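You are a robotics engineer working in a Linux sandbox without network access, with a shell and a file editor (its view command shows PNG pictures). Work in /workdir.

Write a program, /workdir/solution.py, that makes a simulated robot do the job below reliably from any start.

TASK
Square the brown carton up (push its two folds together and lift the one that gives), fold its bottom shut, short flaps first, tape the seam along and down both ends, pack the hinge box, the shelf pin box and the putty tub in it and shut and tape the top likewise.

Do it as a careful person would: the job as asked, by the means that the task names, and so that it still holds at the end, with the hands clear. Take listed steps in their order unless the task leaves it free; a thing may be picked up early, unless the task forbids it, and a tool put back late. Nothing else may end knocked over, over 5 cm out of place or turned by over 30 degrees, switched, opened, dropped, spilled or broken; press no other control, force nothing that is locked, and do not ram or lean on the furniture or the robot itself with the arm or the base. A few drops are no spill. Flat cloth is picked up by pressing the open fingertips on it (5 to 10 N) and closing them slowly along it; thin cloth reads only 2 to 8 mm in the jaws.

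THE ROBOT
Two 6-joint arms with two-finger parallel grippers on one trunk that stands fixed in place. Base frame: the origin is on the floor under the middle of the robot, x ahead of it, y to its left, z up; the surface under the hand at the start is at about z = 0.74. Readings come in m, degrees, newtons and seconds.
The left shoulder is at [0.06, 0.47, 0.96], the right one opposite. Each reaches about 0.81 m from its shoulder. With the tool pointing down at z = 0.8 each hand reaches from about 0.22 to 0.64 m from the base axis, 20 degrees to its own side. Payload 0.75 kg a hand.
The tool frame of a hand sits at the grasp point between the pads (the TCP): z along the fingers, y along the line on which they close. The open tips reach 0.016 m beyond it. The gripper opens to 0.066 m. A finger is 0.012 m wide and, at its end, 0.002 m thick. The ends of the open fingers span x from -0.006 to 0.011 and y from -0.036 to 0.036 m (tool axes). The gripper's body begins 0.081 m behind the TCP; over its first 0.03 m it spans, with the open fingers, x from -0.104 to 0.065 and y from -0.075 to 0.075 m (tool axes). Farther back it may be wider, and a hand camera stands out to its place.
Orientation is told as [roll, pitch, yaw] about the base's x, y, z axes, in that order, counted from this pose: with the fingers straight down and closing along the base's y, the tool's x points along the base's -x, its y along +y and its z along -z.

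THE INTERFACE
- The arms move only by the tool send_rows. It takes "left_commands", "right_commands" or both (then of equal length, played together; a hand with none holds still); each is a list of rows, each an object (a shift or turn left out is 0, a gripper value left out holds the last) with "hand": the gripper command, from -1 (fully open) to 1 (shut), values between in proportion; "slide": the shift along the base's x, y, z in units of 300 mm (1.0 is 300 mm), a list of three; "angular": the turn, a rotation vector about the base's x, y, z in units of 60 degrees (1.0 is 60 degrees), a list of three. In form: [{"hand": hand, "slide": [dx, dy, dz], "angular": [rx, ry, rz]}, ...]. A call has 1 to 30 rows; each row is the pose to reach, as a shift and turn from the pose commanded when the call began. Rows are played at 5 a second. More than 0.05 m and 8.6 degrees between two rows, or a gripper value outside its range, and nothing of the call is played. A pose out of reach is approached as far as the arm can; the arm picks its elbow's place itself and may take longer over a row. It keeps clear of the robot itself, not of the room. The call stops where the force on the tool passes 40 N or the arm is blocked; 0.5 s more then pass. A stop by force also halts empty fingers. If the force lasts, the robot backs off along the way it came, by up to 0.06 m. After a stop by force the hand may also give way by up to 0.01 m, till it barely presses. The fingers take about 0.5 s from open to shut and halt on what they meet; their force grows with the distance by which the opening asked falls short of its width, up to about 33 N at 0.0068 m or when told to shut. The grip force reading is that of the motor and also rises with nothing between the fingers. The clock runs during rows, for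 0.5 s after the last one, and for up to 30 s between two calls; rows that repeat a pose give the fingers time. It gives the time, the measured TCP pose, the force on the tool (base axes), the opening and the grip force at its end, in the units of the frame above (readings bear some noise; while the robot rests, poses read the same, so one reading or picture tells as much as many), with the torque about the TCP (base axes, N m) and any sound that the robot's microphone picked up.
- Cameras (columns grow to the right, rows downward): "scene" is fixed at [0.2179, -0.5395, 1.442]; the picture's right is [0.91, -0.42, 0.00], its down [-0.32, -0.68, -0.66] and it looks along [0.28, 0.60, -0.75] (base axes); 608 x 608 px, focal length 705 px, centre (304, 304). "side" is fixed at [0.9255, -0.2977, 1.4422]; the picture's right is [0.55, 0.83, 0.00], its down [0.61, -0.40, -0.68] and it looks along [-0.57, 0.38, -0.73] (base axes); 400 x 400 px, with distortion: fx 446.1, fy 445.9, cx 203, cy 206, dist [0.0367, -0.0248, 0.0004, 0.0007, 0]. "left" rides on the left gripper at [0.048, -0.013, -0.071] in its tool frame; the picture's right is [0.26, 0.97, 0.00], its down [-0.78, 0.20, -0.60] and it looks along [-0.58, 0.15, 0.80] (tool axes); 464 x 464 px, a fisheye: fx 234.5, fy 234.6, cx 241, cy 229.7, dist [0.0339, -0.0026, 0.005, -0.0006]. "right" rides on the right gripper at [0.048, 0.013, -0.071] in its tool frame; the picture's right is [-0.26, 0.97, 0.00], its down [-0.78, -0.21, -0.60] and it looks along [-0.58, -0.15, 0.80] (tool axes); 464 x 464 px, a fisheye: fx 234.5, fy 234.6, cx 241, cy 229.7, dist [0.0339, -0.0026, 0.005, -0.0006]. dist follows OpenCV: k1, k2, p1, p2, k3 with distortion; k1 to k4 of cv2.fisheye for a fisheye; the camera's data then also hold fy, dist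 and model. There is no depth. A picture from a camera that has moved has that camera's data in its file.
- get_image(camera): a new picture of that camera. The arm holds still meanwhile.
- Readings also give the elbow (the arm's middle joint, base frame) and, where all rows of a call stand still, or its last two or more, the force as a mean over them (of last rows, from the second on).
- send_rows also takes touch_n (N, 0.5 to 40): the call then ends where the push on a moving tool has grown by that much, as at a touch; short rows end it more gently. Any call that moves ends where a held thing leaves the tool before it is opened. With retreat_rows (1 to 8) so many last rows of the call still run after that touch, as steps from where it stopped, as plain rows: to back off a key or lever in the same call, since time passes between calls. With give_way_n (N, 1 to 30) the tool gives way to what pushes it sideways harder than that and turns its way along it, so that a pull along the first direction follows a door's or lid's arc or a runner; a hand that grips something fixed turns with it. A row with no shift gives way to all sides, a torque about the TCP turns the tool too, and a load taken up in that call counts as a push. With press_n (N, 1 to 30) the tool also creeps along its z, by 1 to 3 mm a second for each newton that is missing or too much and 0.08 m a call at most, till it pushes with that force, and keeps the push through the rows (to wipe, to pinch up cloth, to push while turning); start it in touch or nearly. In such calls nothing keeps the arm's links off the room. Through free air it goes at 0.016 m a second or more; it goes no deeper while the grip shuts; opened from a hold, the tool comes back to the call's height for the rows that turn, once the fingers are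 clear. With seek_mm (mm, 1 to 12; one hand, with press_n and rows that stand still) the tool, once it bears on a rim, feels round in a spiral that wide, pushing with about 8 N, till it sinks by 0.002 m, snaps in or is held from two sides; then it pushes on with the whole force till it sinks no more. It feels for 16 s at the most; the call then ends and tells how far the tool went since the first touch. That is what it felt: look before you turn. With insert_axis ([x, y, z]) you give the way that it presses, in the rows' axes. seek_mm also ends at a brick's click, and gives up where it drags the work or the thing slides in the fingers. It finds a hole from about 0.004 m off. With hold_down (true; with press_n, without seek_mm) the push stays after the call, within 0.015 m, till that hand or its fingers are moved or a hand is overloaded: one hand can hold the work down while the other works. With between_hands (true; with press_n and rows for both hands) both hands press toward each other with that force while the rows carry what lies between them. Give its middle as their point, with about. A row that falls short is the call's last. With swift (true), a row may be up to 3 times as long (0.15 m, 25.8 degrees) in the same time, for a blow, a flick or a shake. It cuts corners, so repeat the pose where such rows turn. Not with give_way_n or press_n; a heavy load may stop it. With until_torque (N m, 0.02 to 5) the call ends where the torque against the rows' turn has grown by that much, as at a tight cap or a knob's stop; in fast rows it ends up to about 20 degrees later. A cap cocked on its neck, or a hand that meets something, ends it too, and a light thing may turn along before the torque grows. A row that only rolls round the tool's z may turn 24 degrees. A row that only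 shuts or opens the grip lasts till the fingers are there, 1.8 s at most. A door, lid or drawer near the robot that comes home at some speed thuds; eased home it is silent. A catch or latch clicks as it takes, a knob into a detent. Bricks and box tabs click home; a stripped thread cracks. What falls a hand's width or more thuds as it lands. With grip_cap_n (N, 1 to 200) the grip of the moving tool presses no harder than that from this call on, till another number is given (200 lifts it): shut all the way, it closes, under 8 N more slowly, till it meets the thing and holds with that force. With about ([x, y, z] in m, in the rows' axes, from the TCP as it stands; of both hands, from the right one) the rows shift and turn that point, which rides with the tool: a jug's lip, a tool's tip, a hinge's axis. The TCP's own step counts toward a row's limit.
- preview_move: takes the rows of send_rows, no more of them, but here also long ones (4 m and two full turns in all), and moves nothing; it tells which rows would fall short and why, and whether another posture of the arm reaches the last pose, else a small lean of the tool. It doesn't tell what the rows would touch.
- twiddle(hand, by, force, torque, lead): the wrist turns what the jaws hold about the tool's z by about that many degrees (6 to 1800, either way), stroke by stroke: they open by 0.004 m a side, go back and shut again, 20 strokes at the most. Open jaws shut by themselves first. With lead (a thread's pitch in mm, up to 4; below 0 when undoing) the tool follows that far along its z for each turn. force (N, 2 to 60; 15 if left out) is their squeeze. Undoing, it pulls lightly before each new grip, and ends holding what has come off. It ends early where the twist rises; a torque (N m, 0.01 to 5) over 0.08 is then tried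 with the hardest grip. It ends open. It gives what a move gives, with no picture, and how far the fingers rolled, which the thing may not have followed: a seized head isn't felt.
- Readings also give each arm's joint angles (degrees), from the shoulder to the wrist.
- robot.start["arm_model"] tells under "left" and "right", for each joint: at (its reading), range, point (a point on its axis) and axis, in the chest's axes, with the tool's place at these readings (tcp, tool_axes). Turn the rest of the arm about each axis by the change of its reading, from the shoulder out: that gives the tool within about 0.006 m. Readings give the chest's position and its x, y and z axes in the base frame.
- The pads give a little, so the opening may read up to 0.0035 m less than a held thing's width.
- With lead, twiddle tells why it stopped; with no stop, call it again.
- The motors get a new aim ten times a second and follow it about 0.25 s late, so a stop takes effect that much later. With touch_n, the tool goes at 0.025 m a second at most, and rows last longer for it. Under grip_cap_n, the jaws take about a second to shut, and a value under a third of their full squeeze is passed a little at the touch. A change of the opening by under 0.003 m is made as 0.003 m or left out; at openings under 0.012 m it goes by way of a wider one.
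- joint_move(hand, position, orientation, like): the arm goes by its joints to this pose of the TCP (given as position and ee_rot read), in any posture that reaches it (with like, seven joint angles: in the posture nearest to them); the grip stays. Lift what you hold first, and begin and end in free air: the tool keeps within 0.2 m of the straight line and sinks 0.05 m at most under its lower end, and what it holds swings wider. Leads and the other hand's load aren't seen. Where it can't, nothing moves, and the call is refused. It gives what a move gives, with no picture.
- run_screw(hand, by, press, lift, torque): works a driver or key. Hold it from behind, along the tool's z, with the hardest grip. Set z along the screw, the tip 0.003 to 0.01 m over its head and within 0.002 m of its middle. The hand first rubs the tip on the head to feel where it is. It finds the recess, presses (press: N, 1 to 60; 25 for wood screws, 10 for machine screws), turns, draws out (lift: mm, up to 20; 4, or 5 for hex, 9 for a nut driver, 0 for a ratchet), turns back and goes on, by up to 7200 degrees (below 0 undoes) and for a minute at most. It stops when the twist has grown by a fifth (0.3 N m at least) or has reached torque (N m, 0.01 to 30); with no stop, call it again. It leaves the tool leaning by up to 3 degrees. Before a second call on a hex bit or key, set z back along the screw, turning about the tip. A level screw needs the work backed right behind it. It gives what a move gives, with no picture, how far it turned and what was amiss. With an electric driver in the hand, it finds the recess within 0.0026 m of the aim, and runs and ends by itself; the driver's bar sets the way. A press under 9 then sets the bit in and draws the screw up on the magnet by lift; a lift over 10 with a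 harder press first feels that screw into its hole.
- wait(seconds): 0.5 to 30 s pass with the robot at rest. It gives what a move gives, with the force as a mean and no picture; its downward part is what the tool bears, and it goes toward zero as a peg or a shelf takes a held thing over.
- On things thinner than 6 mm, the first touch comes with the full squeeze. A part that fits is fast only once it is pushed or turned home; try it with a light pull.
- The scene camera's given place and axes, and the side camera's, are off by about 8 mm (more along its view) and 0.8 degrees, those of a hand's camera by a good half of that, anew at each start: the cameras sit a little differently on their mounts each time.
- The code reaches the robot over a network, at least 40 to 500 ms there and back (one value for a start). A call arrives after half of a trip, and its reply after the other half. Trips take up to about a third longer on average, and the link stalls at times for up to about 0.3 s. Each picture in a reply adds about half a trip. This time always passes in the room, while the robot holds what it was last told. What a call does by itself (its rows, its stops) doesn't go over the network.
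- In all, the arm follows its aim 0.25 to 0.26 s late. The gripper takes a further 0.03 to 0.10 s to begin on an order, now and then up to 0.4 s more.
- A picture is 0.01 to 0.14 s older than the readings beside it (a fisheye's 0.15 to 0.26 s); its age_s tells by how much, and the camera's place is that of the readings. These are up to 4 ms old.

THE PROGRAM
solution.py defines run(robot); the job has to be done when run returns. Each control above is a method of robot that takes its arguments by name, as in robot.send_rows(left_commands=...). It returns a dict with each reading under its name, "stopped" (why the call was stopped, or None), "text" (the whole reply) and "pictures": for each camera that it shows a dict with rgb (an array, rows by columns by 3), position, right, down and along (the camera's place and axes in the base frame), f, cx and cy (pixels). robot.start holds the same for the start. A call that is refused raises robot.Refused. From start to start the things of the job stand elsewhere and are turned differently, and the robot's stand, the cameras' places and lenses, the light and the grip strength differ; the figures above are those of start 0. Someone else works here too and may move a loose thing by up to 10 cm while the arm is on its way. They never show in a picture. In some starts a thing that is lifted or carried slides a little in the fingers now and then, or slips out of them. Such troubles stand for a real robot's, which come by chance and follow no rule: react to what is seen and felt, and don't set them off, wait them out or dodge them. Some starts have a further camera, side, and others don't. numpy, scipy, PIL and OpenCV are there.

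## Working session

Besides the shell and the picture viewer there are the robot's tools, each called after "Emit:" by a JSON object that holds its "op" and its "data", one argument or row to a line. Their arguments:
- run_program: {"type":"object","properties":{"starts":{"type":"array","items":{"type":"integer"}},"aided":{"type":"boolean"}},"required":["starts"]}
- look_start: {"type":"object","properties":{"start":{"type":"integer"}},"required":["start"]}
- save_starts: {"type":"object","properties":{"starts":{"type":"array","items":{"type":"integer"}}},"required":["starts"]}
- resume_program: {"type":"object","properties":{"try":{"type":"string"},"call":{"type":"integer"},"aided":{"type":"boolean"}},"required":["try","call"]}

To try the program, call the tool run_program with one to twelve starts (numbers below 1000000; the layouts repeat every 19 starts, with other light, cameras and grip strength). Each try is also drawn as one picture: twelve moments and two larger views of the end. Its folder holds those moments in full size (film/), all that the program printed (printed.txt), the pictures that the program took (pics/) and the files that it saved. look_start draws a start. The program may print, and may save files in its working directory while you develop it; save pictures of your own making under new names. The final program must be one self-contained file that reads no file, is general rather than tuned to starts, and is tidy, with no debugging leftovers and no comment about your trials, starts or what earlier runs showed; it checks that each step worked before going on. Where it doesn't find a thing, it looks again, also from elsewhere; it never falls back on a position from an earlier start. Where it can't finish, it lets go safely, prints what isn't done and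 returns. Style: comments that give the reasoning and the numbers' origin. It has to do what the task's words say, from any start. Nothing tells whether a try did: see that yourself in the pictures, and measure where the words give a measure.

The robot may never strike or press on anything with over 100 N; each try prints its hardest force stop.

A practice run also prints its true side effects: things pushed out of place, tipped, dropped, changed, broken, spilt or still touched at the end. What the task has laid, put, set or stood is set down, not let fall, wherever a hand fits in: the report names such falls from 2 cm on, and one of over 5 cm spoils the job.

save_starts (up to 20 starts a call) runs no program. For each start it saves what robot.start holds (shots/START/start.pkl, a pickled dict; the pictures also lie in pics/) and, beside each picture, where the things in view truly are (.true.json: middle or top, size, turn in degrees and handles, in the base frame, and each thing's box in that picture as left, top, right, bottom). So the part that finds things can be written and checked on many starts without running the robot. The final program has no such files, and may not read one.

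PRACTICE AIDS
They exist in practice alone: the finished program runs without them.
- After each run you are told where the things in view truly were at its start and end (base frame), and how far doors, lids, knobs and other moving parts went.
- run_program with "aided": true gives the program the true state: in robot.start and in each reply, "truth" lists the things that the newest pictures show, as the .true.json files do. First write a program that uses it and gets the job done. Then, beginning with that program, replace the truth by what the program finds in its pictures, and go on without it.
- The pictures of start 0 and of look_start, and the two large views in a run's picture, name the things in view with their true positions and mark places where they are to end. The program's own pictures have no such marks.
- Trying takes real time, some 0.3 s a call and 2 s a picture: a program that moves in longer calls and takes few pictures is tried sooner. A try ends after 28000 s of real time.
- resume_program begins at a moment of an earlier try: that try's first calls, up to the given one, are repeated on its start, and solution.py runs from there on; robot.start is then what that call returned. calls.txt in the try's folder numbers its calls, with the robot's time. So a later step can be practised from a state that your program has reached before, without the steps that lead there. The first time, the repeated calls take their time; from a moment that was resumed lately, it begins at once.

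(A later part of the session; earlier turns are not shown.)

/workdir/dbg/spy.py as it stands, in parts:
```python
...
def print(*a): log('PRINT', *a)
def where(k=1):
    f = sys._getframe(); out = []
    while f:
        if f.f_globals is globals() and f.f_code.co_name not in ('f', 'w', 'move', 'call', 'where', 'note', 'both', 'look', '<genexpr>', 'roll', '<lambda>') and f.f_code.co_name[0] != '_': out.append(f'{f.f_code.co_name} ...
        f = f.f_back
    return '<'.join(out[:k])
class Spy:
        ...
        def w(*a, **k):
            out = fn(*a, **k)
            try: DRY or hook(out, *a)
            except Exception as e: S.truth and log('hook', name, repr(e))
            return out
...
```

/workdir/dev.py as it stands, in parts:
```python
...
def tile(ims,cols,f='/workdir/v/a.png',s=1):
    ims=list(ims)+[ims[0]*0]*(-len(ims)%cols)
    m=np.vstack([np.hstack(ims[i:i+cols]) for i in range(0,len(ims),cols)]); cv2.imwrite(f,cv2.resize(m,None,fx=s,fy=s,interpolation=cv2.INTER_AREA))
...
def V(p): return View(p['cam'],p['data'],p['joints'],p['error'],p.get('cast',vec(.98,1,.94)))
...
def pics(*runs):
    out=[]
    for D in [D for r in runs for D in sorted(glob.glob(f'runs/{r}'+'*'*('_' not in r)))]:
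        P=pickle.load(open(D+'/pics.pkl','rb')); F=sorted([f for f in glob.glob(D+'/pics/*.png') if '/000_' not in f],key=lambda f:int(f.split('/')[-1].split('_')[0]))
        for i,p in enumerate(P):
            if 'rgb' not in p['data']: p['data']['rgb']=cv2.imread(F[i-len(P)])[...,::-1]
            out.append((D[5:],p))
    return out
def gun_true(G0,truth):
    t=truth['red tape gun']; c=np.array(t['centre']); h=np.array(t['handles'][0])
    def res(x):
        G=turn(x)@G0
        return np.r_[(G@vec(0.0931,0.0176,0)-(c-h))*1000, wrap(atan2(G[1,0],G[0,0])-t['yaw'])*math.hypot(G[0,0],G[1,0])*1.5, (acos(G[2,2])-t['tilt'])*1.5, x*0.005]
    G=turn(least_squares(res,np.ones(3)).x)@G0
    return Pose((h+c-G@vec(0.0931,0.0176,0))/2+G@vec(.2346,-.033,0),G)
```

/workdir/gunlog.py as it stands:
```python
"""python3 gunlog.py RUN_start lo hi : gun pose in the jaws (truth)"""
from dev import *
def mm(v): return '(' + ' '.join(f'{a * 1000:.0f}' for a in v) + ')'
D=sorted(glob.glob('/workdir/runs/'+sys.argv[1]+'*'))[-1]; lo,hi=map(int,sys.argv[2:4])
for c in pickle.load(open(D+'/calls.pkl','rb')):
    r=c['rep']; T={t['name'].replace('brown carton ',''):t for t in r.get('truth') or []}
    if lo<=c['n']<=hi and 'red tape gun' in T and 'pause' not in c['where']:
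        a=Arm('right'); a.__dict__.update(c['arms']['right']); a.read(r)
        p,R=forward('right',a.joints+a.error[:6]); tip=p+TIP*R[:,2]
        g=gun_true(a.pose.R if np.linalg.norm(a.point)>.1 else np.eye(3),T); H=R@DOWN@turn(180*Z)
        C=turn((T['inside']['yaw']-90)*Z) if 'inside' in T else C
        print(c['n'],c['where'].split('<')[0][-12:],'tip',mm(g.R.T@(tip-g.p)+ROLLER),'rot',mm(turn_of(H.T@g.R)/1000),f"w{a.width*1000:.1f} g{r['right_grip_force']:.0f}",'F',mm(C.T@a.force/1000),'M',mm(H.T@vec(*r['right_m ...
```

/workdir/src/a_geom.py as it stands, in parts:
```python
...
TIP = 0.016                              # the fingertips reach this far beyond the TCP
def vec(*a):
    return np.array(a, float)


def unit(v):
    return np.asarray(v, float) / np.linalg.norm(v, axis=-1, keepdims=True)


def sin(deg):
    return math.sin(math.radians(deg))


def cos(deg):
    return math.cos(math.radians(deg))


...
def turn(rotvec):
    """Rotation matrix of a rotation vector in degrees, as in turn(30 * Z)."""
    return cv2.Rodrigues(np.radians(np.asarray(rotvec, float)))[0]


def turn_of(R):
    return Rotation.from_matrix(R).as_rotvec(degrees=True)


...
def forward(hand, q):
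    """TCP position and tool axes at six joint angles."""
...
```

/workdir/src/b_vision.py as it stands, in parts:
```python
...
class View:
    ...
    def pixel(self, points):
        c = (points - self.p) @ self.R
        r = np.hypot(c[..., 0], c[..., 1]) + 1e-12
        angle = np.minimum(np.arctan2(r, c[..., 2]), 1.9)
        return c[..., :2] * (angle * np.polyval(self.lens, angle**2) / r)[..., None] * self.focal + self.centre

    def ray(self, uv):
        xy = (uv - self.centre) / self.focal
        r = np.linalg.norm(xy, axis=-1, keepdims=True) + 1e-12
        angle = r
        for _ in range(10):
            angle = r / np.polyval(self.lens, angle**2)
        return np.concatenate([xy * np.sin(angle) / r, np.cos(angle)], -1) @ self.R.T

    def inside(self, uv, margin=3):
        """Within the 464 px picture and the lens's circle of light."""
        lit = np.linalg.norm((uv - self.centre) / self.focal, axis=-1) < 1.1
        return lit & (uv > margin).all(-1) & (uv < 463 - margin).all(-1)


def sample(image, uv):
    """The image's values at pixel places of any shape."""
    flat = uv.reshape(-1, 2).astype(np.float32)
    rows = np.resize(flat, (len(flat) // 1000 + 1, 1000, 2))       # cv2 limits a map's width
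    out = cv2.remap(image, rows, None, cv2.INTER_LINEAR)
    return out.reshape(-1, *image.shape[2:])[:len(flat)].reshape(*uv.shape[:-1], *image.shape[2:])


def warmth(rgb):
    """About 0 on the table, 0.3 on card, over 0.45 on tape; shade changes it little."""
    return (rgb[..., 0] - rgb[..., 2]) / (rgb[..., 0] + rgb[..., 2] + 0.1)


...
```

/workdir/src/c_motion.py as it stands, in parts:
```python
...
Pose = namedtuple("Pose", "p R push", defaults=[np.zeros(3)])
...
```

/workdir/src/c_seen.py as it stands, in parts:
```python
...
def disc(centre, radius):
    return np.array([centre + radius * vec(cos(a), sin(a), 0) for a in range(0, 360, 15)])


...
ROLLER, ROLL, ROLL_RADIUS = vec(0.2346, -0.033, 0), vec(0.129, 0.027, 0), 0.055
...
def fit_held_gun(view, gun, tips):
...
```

View /workdir/v/a.png

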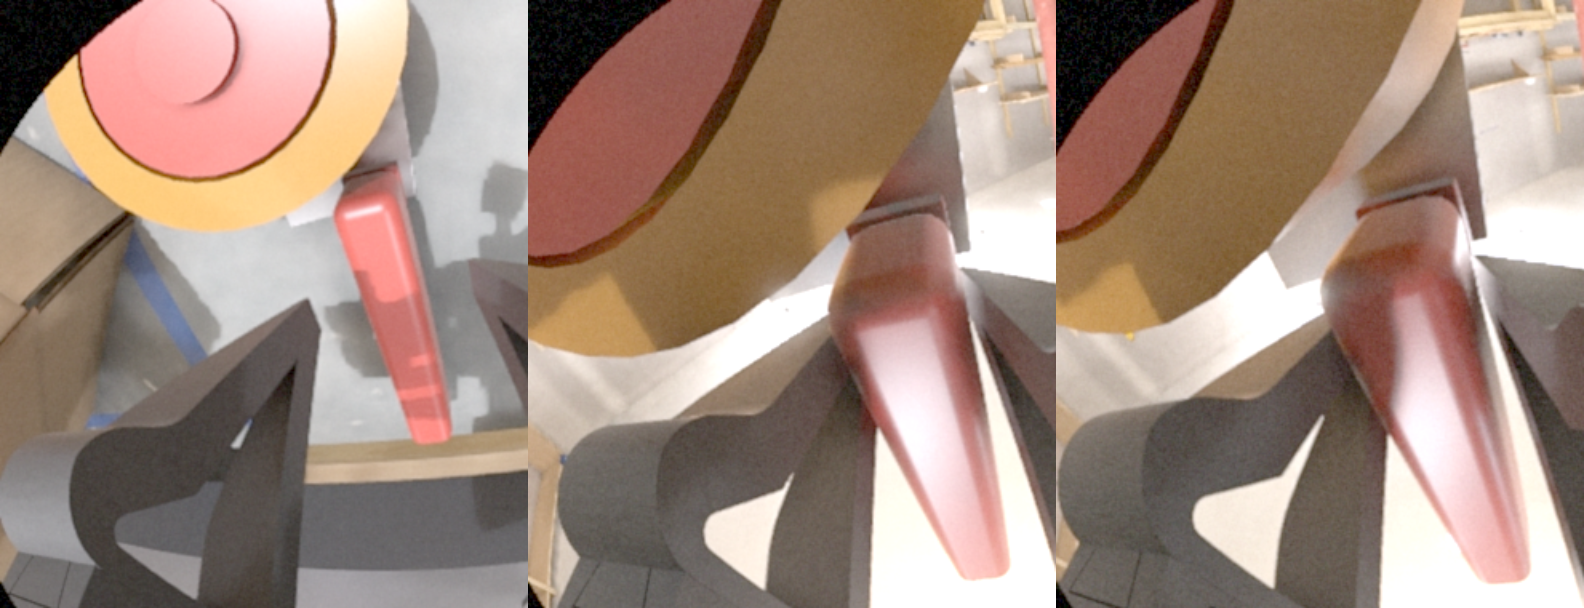

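```bash
cd /workdir && cat > t16.py <<'E'
from dev import *
def mm(v): return '(' + ' '.join(f'{a * 1000:.0f}' for a in v) + ')'
P=[(D,p) for D,p in pics('053_start6','054_start5','054_start7','054_start8','055') if p['tag'].startswith('sight_gun')]
def ring_marks(view, gun, colour, radius, z, reach):
    spokes = np.array([vec(cos(a), sin(a), 0) for a in range(0, 360, 3)])
    radii = radius + np.linspace(-reach, reach, 101)
    uv = view.pixel(gun.p + (ROLL - ROLLER + z * Z + spokes[:, None] * radii[:, None]) @ gun.R.T)
    seen = np.clip(colour(sample(cv2.blur(view.rgb, (3, 3)), uv)), -1, 1)
    best = np.cumsum(seen, 1).argmax(1)
    clean = np.mean(seen * np.where(np.arange(101) <= best[:, None], 1, -1), 1)
    eye = (view.p - gun.p) @ gun.R + ROLLER - ROLL
    kept = (clean > .6) & (best > 8) & (best < 92) & view.inside(uv[np.arange(120), np.minimum(best + 8, 100)])
    if radius > .05: kept &= spokes @ eye < radius - .003
    return view.ray(uv[kept, best[kept]])
def redness(rgb):
    r, g, b = np.moveaxis(rgb, -1, 0); return ((r - 2 * g + b) / (r + .05) - .3) / .1
def orange(rgb): return (warmth(rgb) - .35) / .1
def refine(view, gun, tips, rings, wy):
    p,R=forward('right',view.joints+ERR[:6])
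    def posed(x): G = turn(gun.R @ x[:3]); return Pose(tips + G @ (gun.p - tips) + gun.R @ x[3:] / 1000, G @ gun.R)
    def misfit(x):
        g = posed(x); eye = (view.p - g.p) @ g.R + ROLLER - ROLL; out = []
        for (c, radius, z), rays in zip(rings, marks):
            d = rays @ g.R; t = (z - eye[2]) / d[:, 2]; hit = (eye + t[:, None] * d)[:, :2]; n = unit(hit)
            out.append((np.linalg.norm(hit, axis=1) - radius) / t * 235 * np.abs(d[:, 2]) / np.hypot(d[:, 2], np.sum(d[:, :2] * n, 1)))
        return np.concatenate(out + [x / 8, [wy * ((tips - g.p) @ g.R[:, 1] + ROLLER[1]) * 1000]])
    x = np.zeros(6)
    for reach in (.012, .005):
        marks = [ring_marks(view, posed(x), *r, reach) for r in rings]
        f = least_squares(misfit, x, loss='soft_l1'); x = f.x
    return posed(x), [len(m) for m in marks], np.sqrt(np.mean(np.minimum(f.fun[:-7]**2,4)))
data=[]
for D,p in P:
    v=V(p); ERR=p['error']; q,R=forward('right',p['joints']+ERR[:6]); tips=q+TIP*R[:,2]
    g0,c=fit_held_gun(v,p['poses']['right'],tips); t=gun_true(g0.R,p['truth']); data.append((D,p,v,ERR,tips,g0,t))
def go(rings,wy,show=False):
    global ERR
    E=[];S=[]
    for D,p,v,ERR,tips,g0,t in data:
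        g,n,s=refine(v,g0,tips,rings,wy); e=t.R.T@(g.p-t.p); E.append(e*1000); S.append(s)
        if show: print(D,p['n'],p['tag'][12:16],mm(t.R.T@(g0.p-t.p)),mm(e),mm(turn_of(t.R.T@g.R)/1000),n,round(s,2),'tip',mm((tips-g.p)@g.R+ROLLER))
    print([r[1:] for r in rings],wy,np.median(E,0),np.std(E,0),np.mean(S).round(3))
if __name__=='__main__':
    go([(redness,.038,.026)],1,True)
    for r,z in ((.055,.024),(.055,.026),(.056,.024),(.054,.024)): go([(redness,.038,.026),(orange,r,z)],1,r==.055 and z==.024)
E
python3 t16.py
```

```text
053_start6 248 tape (-1 2 1) (-15 -33 17) (-8 1 -12) [23] 1.27 tip (52 0 -33)
053_start6 279 lay_ (0 5 -7) (-23 -49 36) (-12 -4 -18) [22] 1.38 tip (44 0 -34)
054_start5 140 tape (-2 -6 3) (-7 -6 -22) (-2 9 -0) [28] 1.13 tip (52 0 -30)
054_start5 170 lay_ (10 2 -15) (10 5 -15) (-9 2 2) [0] nan tip (21 0 -22)
054_start5 240 tape (-2 -2 -2) (-7 -13 -11) (0 5 -3) [27] 1.05 tip (49 0 -28)
054_start5 272 lay_ (12 7 -20) (12 8 -20) (-5 2 3) [0] nan tip (18 0 -21)
054_start5 340 tape (-2 -5 -0) (-5 -14 -1) (1 0 -3) [24] 0.95 tip (44 0 -25)
054_start5 375 lay_ (8 6 -17) (5 1 -13) (-1 1 2) [20] 0.42 tip (36 0 -18)
054_start5 399 tape (0 1 -8) (-1 0 -8) (1 2 2) [22] 1.17 tip (43 0 -24)
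054_start5 433 lay_ (11 3 -21) (11 5 -21) (-7 4 2) [0] nan tip (23 0 -25)
054_start7 172 tape (0 3 -6) (-3 -3 -5) (1 2 -1) [22] 0.95 tip (46 0 -23)
054_start7 208 lay_ (10 4 1) (8 6 -1) (-9 -0 2) [12] 0.31 tip (35 -0 -14)
054_start8 188 tape (-3 0 10) (-8 -15 29) (-10 -6 -7) [33] 0.95 tip (41 0 -23)
054_start8 224 lay_ (6 7 -27) (6 13 -6) (7 -2 4) [22] 0.88 tip (29 -0 -14)
054_start8 230 lay_ (8 5 -7) (3 2 -3) (-1 -1 0) [37] 0.23 tip (35 0 -22)
055_start5 145 deep (1 -6 9) (-9 50 -71) (11 22 15) [26] 1.14 tip (52 -0 -23)
055_start5 156 tape (3 2 -13) (3 1 -3) (-1 -1 2) [18] 0.61 tip (41 -0 -27)
[(0.038, 0.026)] 1 [-0.51  0.51 -6.06] [ 9.52 19.98 22.6 ] nan
053_start6 248 tape (-1 2 1) (-0 4 -9) (1 3 1) [26, 21] 1.15 tip (48 -0 -21)
053_start6 279 lay_ (0 5 -7) (1 2 -3) (3 0 1) [22, 20] 1.07 tip (42 -0 -19)
054_start5 140 tape (-2 -6 3) (-2 -2 -11) (-0 4 1) [27, 19] 0.96 tip (46 0 -24)
054_start5 170 lay_ (10 2 -15) (10 5 -15) (-9 2 2) [0, 0] nan tip (21 0 -22)
054_start5 240 tape (-2 -2 -2) (-3 -0 -17) (3 5 1) [28, 19] 0.8 tip (47 -0 -23)
054_start5 272 lay_ (12 7 -20) (12 8 -20) (-5 2 3) [0, 0] nan tip (18 0 -21)
054_start5 340 tape (-2 -5 -0) (-3 -2 -16) (3 4 1) [25, 18] 0.92 tip (45 -0 -25)
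054_start5 375 lay_ (8 6 -17) (4 4 -5) (7 -2 3) [16, 9] 0.99 tip (37 0 -21)
054_start5 399 tape (0 1 -8) (-1 -0 -10) (-0 3 2) [22, 15] 0.84 tip (44 0 -25)
054_start5 433 lay_ (11 3 -21) (11 5 -21) (-7 4 2) [0, 0] nan tip (23 0 -25)
054_start7 172 tape (0 3 -6) (-1 7 -17) (4 5 2) [22, 13] 0.94 tip (47 -0 -22)
054_start7 208 lay_ (10 4 1) (4 6 14) (-5 -4 2) [11, 3] 0.18 tip (37 0 -15)
054_start8 188 tape (-3 0 10) (-3 1 -1) (-4 1 -1) [36, 29] 1.24 tip (45 -0 -22)
054_start8 224 lay_ (6 7 -27) (3 6 0) (5 -3 2) [21, 9] 0.84 tip (30 -0 -17)
054_start8 230 lay_ (8 5 -7) (2 1 -2) (-1 -1 0) [43, 0] 0.24 tip (35 0 -23)
055_start5 145 deep (1 -6 9) (2 -5 1) (3 -1 -0) [26, 12] 1.04 tip (44 -0 -22)
055_start5 156 tape (3 2 -13) (0 0 -9) (3 2 3) [14, 11] 1.09 tip (46 -0 -33)
[(0.038, 0.026), (0.055, 0.024)] 1 [ 1.43  1.85 -9.24] [4.63 3.62 8.81] nan
[(0.038, 0.026), (0.055, 0.026)] 1 [ 1.66  1.26 -1.35] [ 4.09  3.6  10.55] nan
[(0.038, 0.026), (0.056, 0.024)] 1 [  3.35   5.87 -11.04] [3.91 3.04 8.62] nan
[(0.038, 0.026), (0.054, 0.024)] 1 [-2.   -1.23 -9.81] [ 8.62  9.18 14.45] nan
numpy/_core/fromnumeric.py:3860: RuntimeWarning: Mean of empty slice.
  return _methods._mean(a, axis=axis, dtype=dtype,
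numpy/_core/_methods.py:144: RuntimeWarning: invalid value encountered in scalar divide
  ret = ret.dtype.type(ret / rcount)
```

```bash
cd /workdir && python3 gunlog.py 054_start7 190 196 | cut -c1-100; python3 - <<'E'
from dev import *
ims=[];w=[]
for D,p in pics('053_start6','054_start5','054_start7','054_start8'):
    if p['tag'].startswith('tape:5') and p['n']<260 and len(ims)<4 and p['n']!=244:
        v=V(p); g=gun_true(p['poses']['right'].R,p['truth']); i=np.uint8(255*np.clip(v.rgb/1.6,0,1)**.6)[...,::-1]; i=cv2.resize(i[200:400,150:300],None,fx=2.6,fy=2.6)
        for f in [g.p+(disc(c+z*Z,r)-ROLLER)@g.R.T for c,r in ((ROLL,.055),(ROLLER,.012)) for z in (.024,-.024)]: cv2.polylines(i,[np.int32((v.pixel(f)-(150,200)+.5)*2.6)],True,(0,255,0))
        ims.append(i); w.append(cv2.resize(cv2.applyColorMap(np.uint8(np.clip(warmth(cv2.blur(v.rgb,(3,3)))/.8,0,1)*255),cv2.COLORMAP_JET)[200:400,150:300],None,fx=2.6,fy=2.6))
tile(ims+w,4,s=.8)
E
```

```text
190 n_last_end:2 tip (43 1 -20) rot (3 10 5) w22.3 g33 F (-7 -8 0) M (-7 -2 -3) 
191 n_last_end:3 tip (41 -0 -20) rot (3 9 -8) w23.8 g32 F (-3 4 -3) M (-25 0 -95) 
192 n_last_end:4 tip (41 -0 -20) rot (3 10 -8) w23.4 g33 F (-0 4 -0) M (-34 3 -99) 
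193 n_last_end:5 tip (41 0 -20) rot (3 10 -8) w23.4 g33 F (9 14 -7) M (-27 11 -91) 
194 n_last_end:6 tip (40 -0 -20) rot (5 7 -8) w23.4 g33 F (9 13 -7) M (2 -7 -59) 
195 n_last_end:7 tip (41 -0 -20) rot (5 7 -8) w23.4 g33 F (-8 -7 -3) M (22 -4 -22) 
196 lift_off:6 tip (40 -0 -20) rot (5 7 -8) w23.4 g33 F (1 2 -8) M (16 -13 -23) 
```

View /workdir/v/a.png

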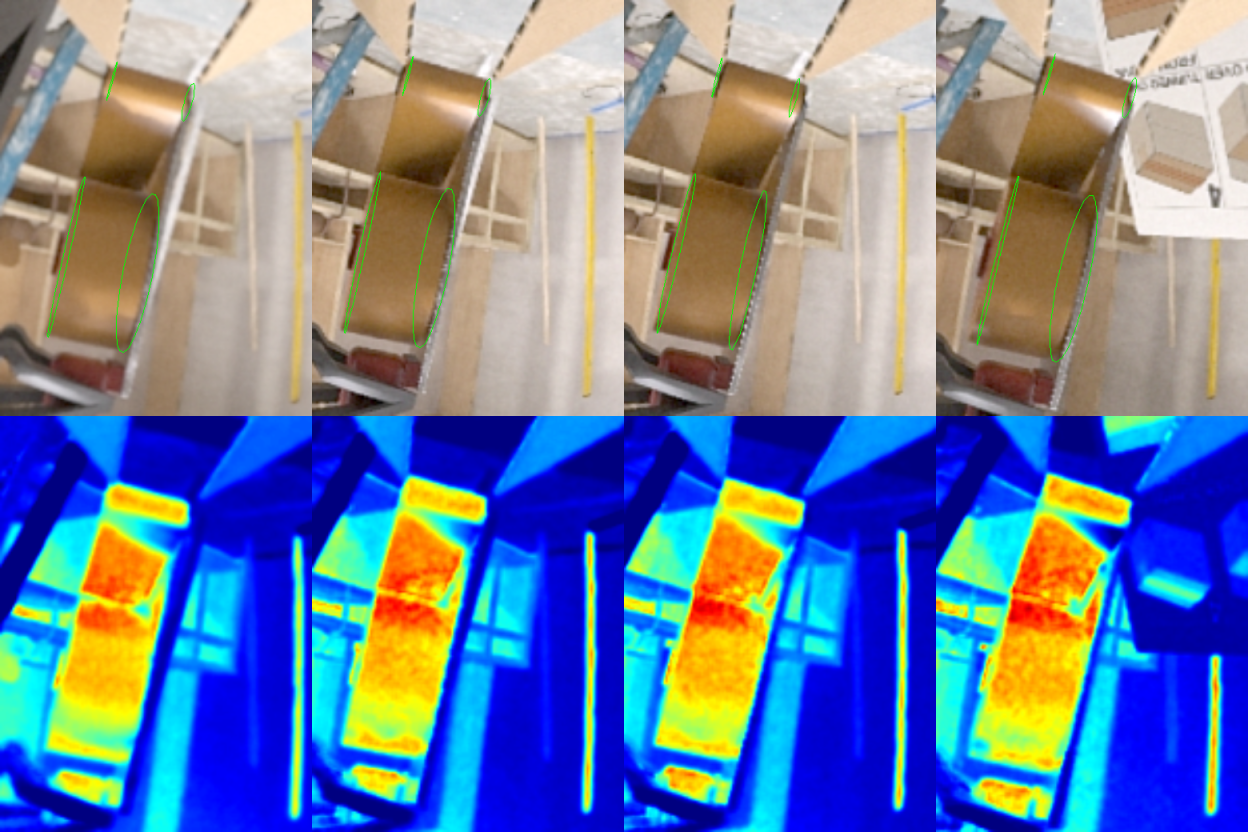

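```bash
cd /workdir && wc -l src/*.py && cat src/a_geom.py src/b_vision.py
```

```text
  114 src/a_geom.py
  178 src/b_vision.py
  204 src/c_motion.py
  246 src/c_seen.py
  283 src/d_task.py
   75 src/e_shut.py
  187 src/f_tape.py
   93 src/g_pack.py
 1380 total
import math
from collections import namedtuple
from contextlib import contextmanager, suppress

import cv2
import numpy as np
from scipy.optimize import least_squares, minimize
from scipy.spatial.transform import Rotation, Slerp

# ---------------------------------------------------------------- geometry
HANDS = ("left", "right")
SIDE = {"left": 1, "right": -1}          # sign of y on each arm's own side
X, Y, Z = np.eye(3)
DOWN = np.diag([-1.0, 1.0, -1.0])        # tool axes at roll = pitch = yaw = 0
TABLE = 0.74
TIP = 0.016                              # the fingertips reach this far beyond the TCP


def vec(*a):
    return np.array(a, float)


def unit(v):
    return np.asarray(v, float) / np.linalg.norm(v, axis=-1, keepdims=True)


def sin(deg):
    return math.sin(math.radians(deg))


def cos(deg):
    return math.cos(math.radians(deg))


def atan2(y, x):
    return math.degrees(math.atan2(y, x))


def acos(c):
    return math.degrees(math.acos(max(-1.0, min(1.0, c))))


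def wrap(deg, period=360):
    return (deg + period / 2) % period - period / 2


def turn(rotvec):
    """Rotation matrix of a rotation vector in degrees, as in turn(30 * Z)."""
    return cv2.Rodrigues(np.radians(np.asarray(rotvec, float)))[0]


def turn_of(R):
    return Rotation.from_matrix(R).as_rotvec(degrees=True)


def axes(z, y):
    """Tool axes with the fingers along z, closing as nearly along y as they can."""
    z = unit(z)
    y = unit(y - z * (z @ y))
    return np.stack([np.cross(y, z), y, z], 1)


# ---------------------------------------------------------------- arm kinematics
# Link lengths and ranges are those of robot.start["arm_model"]; the left arm mirrors the right.
SHOULDER = vec(0.06, -0.47, 0.96)
UPPER_ARM, FOREARM, WRIST_TO_TCP, ELBOW_KINK = 0.3059, 0.300, 0.1997, 11.31
JOINT_MIN = vec(-175, -104, 2, -175, -105, -175)
JOINT_MAX = vec(175, 70, 178, 175, 126, 175)


def mirror(hand, p, R):
    M = np.diag([1.0, -SIDE[hand], 1.0])
    return M @ p, M @ R @ M


def forward(hand, q):
    """TCP position and tool axes at six joint angles."""
    plane = turn(q[0] * Z)
    upper = plane @ turn((q[1] + ELBOW_KINK - 90) * Y)
    fore = plane @ turn((q[1] + q[2] - 90) * Y)
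    G = fore @ turn(q[3] * X) @ turn(q[4] * Y) @ turn(q[5] * X)
    p = SHOULDER + UPPER_ARM * upper[:, 0] + FOREARM * fore[:, 0] + WRIST_TO_TCP * G[:, 0]
    return mirror(hand, p, np.stack([-G[:, 2], G[:, 1], G[:, 0]], 1))


def inverse(hand, p, R, near):
    """Joint angles (elbow up) for a TCP pose; of the two wrist postures the one closer to near."""
    p, R = mirror(hand, p, R)
    d = p - WRIST_TO_TCP * R[:, 2] - SHOULDER
    span = min(np.linalg.norm(d), UPPER_ARM + FOREARM - 0.003)      # never quite stretched
    rise = atan2(d[2], math.hypot(d[0], d[1]))
    upper = rise + acos((UPPER_ARM**2 + span**2 - FOREARM**2) / (2 * UPPER_ARM * span))
    fore = rise - acos((FOREARM**2 + span**2 - UPPER_ARM**2) / (2 * FOREARM * span))
    arm = [atan2(d[1], d[0]), 90 - upper - ELBOW_KINK, upper + ELBOW_KINK - fore]
    F = turn(arm[0] * Z) @ turn(-fore * Y)
    z = F.T @ R[:, 2]
    roll, bend = atan2(z[1], -z[2]), acos(z[0])
    y = (F @ turn(roll * X) @ turn(bend * Y)).T @ R[:, 1]
    spin = atan2(y[2], y[1])
    both = vec(*arm, roll, bend, spin), vec(*arm, wrap(roll + 180), -bend, wrap(spin + 180))
    return min(both, key=lambda q: np.abs(q - near).sum())


def jacobian(hand, q):
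    """Shift (m) and turn (radians) of the TCP per degree of each joint, 6 x 6."""
    p, R = forward(hand, q)
    columns = []
    for step in 0.01 * np.eye(6):
        p1, R1 = forward(hand, q + step)
        W = R1 @ R.T
        columns.append(np.r_[p1 - p, W[2, 1], W[0, 2], W[1, 0]] / 0.01)
    return np.stack(columns, 1)


# ---------------------------------------------------------------- pictures
class View:
    """One picture of a hand's fisheye camera, with the joint readings it was taken at."""

    def __init__(self, hand, data, joints, error, cast=None):
        self.hand, self.joints = hand, joints
        self.focal, self.centre = vec(data["f"], data["fy"]), vec(data["cx"], data["cy"]) - 0.5
        self.lens = np.r_[np.asarray(data["dist"], float)[::-1], 1.0]
        u, _, vt = np.linalg.svd(np.stack([data["right"], data["down"], data["along"]], 1))
        p, R = forward(hand, joints)
        self.mount = R.T @ (np.asarray(data["position"]) - p), R.T @ u @ vt
        self.place(error)
        rgb = np.asarray(data["rgb"], np.float32)
        self.cast = self.table_tint(rgb) if cast is None else cast
        # The lit table, a picture's upper quartile, now reads 1, 1, 1 in any light and camera.
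        self.rgb = rgb / np.float32(self.cast * np.percentile(rgb[..., 1], 75))

    def place(self, error):
        """error: six joint offsets, then the mount's turn (degrees) and shift (mm)."""
        p, R = forward(self.hand, self.joints + error[:6])
        self.p = p + R @ (self.mount[0] + error[9:] / 1000)
        self.R = R @ turn(error[6:9]) @ self.mount[1]

    def table_tint(self, rgb):
        """The camera's colour cast, from the grey table."""
        spots = np.stack(np.meshgrid(np.arange(0.21, 0.62, 0.01), np.arange(-0.5, 0.5, 0.01), [TABLE]), -1)
        uv = self.pixel(spots.reshape(-1, 3))
        seen = sample(rgb, uv[self.inside(uv)])
        seen = seen[seen.max(1) > 0.4 * np.percentile(rgb.max(2), 90)]
        seen = seen[np.ptp(seen, axis=1) < 0.22 * seen.max(1)]
        return np.median(seen / seen[:, 1:2], 0) if len(seen) > 30 else np.ones(3)

    def pixel(self, points):
        c = (points - self.p) @ self.R
        r = np.hypot(c[..., 0], c[..., 1]) + 1e-12
        angle = np.minimum(np.arctan2(r, c[..., 2]), 1.9)
        return c[..., :2] * (angle * np.polyval(self.lens, angle**2) / r)[..., None] * self.focal + self.centre

    def ray(self, uv):
        xy = (uv - self.centre) / self.focal
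        r = np.linalg.norm(xy, axis=-1, keepdims=True) + 1e-12
        angle = r
        for _ in range(10):
            angle = r / np.polyval(self.lens, angle**2)
        return np.concatenate([xy * np.sin(angle) / r, np.cos(angle)], -1) @ self.R.T

    def inside(self, uv, margin=3):
        """Within the 464 px picture and the lens's circle of light."""
        lit = np.linalg.norm((uv - self.centre) / self.focal, axis=-1) < 1.1
        return lit & (uv > margin).all(-1) & (uv < 463 - margin).all(-1)


def sample(image, uv):
    """The image's values at pixel places of any shape."""
    flat = uv.reshape(-1, 2).astype(np.float32)
    rows = np.resize(flat, (len(flat) // 1000 + 1, 1000, 2))       # cv2 limits a map's width
    out = cv2.remap(image, rows, None, cv2.INTER_LINEAR)
    return out.reshape(-1, *image.shape[2:])[:len(flat)].reshape(*uv.shape[:-1], *image.shape[2:])


def warmth(rgb):
    """About 0 on the table, 0.3 on card, over 0.45 on tape; shade changes it little."""
    return (rgb[..., 0] - rgb[..., 2]) / (rgb[..., 0] + rgb[..., 2] + 0.1)


# ---------------------------------------------------------------- the flat carton
LONG, SHORT, BOARD = 0.22, 0.15, 0.0035      # walls between their creases; the card's thickness
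HALF_HEIGHT, FLAP = 0.051, 0.076             # long walls; the short ones are a card's thickness lower
FLAT_HALF = (LONG + SHORT) / 2


def flat_outline():
    """Points and outward normals on the flat carton's upper rim, about its middle (folds at -y, +y)."""
    slot = SHORT - FLAT_HALF
    rim = []
    for y in np.linspace(-0.175, 0.175, 30):
        if abs(y - slot) > 0.01:
            rim += [(s * (HALF_HEIGHT + FLAP - BOARD * (y < slot)), y, s, 0) for s in (1, -1)]
    for x in np.linspace(-0.115, 0.115, 24):
        if abs(abs(x) - HALF_HEIGHT) > 0.007:
            rim += [(x, s * (FLAT_HALF - 0.003 * (abs(x) > HALF_HEIGHT)), 0, s) for s in (1, -1)]
    rim = np.array(rim)
    # The upper layer gapes by 2 degrees from the right fold to the slot and lies level from there.
    z = TABLE + 2 * BOARD + sin(2) * np.minimum(rim[:, 1] + FLAT_HALF, SHORT)
    return np.c_[rim[:, :2], z], np.c_[rim[:, 2:], 0 * z]


def rough_flat(views):
    """x, y, yaw of the biggest brown patch on the table, or None if it isn't the carton's size."""
    step = 0.004
    grid = np.stack(np.meshgrid(np.arange(0.17, 0.64, step), np.arange(-0.4, 0.4, step), [TABLE + 0.01]), -1)[:, :, 0]
    votes = 0
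    for view in views:
        uv = view.pixel(grid)
        rgb = sample(view.rgb, uv)
        brown = (warmth(rgb) > 0.11) & (warmth(rgb) < 0.42)
        votes = votes + view.inside(uv) * (rgb.max(-1) > 0.55) * (2.0 * brown - 1)
    mask = cv2.morphologyEx(np.uint8(cv2.blur(votes, (5, 5)) > 0), cv2.MORPH_OPEN,
                            cv2.getStructuringElement(cv2.MORPH_ELLIPSE, (35, 35)))
    patches = cv2.findContours(mask, cv2.RETR_EXTERNAL, cv2.CHAIN_APPROX_NONE)[0]
    if not patches:
        return None
    middle, size, yaw = cv2.minAreaRect(max(patches, key=cv2.contourArea))
    if abs(max(size) * step - 2 * FLAT_HALF) > 0.05 or abs(min(size) * step - 2 * (HALF_HEIGHT + FLAP)) > 0.05:
        return None
    return np.r_[grid[0, 0, :2] + step * vec(*middle), wrap(yaw + 90 * (size[0] > size[1]), 180)]


def outline_marks(view, points, normals, reach):
    """Where, within reach px across each rim point, brown gives way to table: (kept, pixel, normal)."""
    uv = view.pixel(points)
    along = unit(view.pixel(points + 0.001 * np.cross(Z, normals)) - uv)
    out = along[:, ::-1] * (1, -1)
    out *= np.sign(np.sum(out * (view.pixel(points + 0.001 * normals) - uv), 1))[:, None]
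    steps = np.arange(-reach - 8, reach + 8.1, 0.5)
    line = uv[:, None] + steps[:, None] * out[:, None]
    rgb = sample(view.rgb, line)
    kernel = np.r_[np.arange(1, 7), 0, -np.arange(6, 0, -1)] / 21
    drop = cv2.filter2D(np.clip(warmth(rgb) / 0.3, 0, 1), -1, kernel[None])
    best = 16 + np.argmax(drop[:, 16:-16] - 0.2 * np.abs(steps[16:-16]) / reach, 1)
    rows = np.arange(len(uv))
    # Something black beyond the edge is a finger or an arm in front of the carton.
    kept = (drop[rows, best] > 0.3) & (rgb[rows, best + 14].max(1) > 0.55) & view.inside(line[rows, best], 6)
    return kept, line[rows, best][kept], out[kept]


def fingertip_marks(views):
    """Both open fingertips of one hand: (points in the tool frame, the pixels that show them)."""
    view = views[0]
    view.place(np.zeros(12))
    p, R = forward(view.hand, view.joints)
    # Only the fingers are black in every picture.
    black = np.max([cv2.blur(v.rgb.max(2), (3, 3)) for v in views], 0) < 0.55
    black = np.argwhere(black)[:, ::-1]
    points, found = FINGERTIPS * (1, SIDE[view.hand], 1), []
    for point in points:
        uv = view.pixel(p + R @ point)
        close = black[np.linalg.norm(black - uv, axis=1) < 45]
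        ahead = close @ unit(uv - view.pixel(p + R @ (point - 0.02 * Z)))
        found.append(close[ahead > ahead.max() - 12].mean(0) if len(close) else uv)
    return points, np.array(found)


# Middle of the last 12 px of each open finger's outline in the left hand's tool frame.
FINGERTIPS = np.array([(0.0054, -0.0358, 0.012), (0.0053, 0.0327, 0.010)])
# Expected sizes of the joints' offsets (the tool is "2 to 6 degrees" off) and of the mount's errors.
ERROR_SPREAD = vec(1.5, 1.5, 1.5, 2.5, 2.5, 2.5, 0.4, 0.4, 0.4, 3, 3, 3)


def calibrate(views, flat):
    """Both arms' errors and the flat carton's x, y, yaw, such that its rim fits in all pictures."""
    points, normals = flat_outline()
    by_hand = [[view for view in views if view.hand == hand] for hand in HANDS]
    fingers = [(own[0], *fingertip_marks(own)) for own in by_hand]

    def placed(x):
        errors = {"left": x[3:15], "right": x[15:]}
        for view in views:
            view.place(errors[view.hand])
        R = turn(x[2] * Z)
        return errors, points @ R.T + vec(x[0], x[1], 0) / 1000, normals @ R.T

    def misfit(x):
        errors, rim, _ = placed(x)
        across = [np.sum((view.pixel(rim[kept]) - uv) * out, 1) for view, (kept, uv, out) in zip(views, marks)]
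        for view, tips, uv in fingers:
            p, R = forward(view.hand, view.joints + errors[view.hand][:6])
            across += [(view.pixel(p + tips @ R.T) - uv).ravel() / 4] * 24     # trusted to about 1 px
        return np.concatenate(across + [x[3:] / np.tile(ERROR_SPREAD, 2)] * 4)

    x = np.r_[flat * (1000, 1000, 1), np.zeros(24)]
    for reach in (28, 16, 8, 4, 3):
        _, rim, outward = placed(x)
        marks = [outline_marks(view, rim, outward, reach) for view in views]
        x = least_squares(misfit, x, loss="soft_l1", f_scale=reach / 4, max_nfev=8).x
    return placed(x)[0], x[:3] / (1000, 1000, 1)
```

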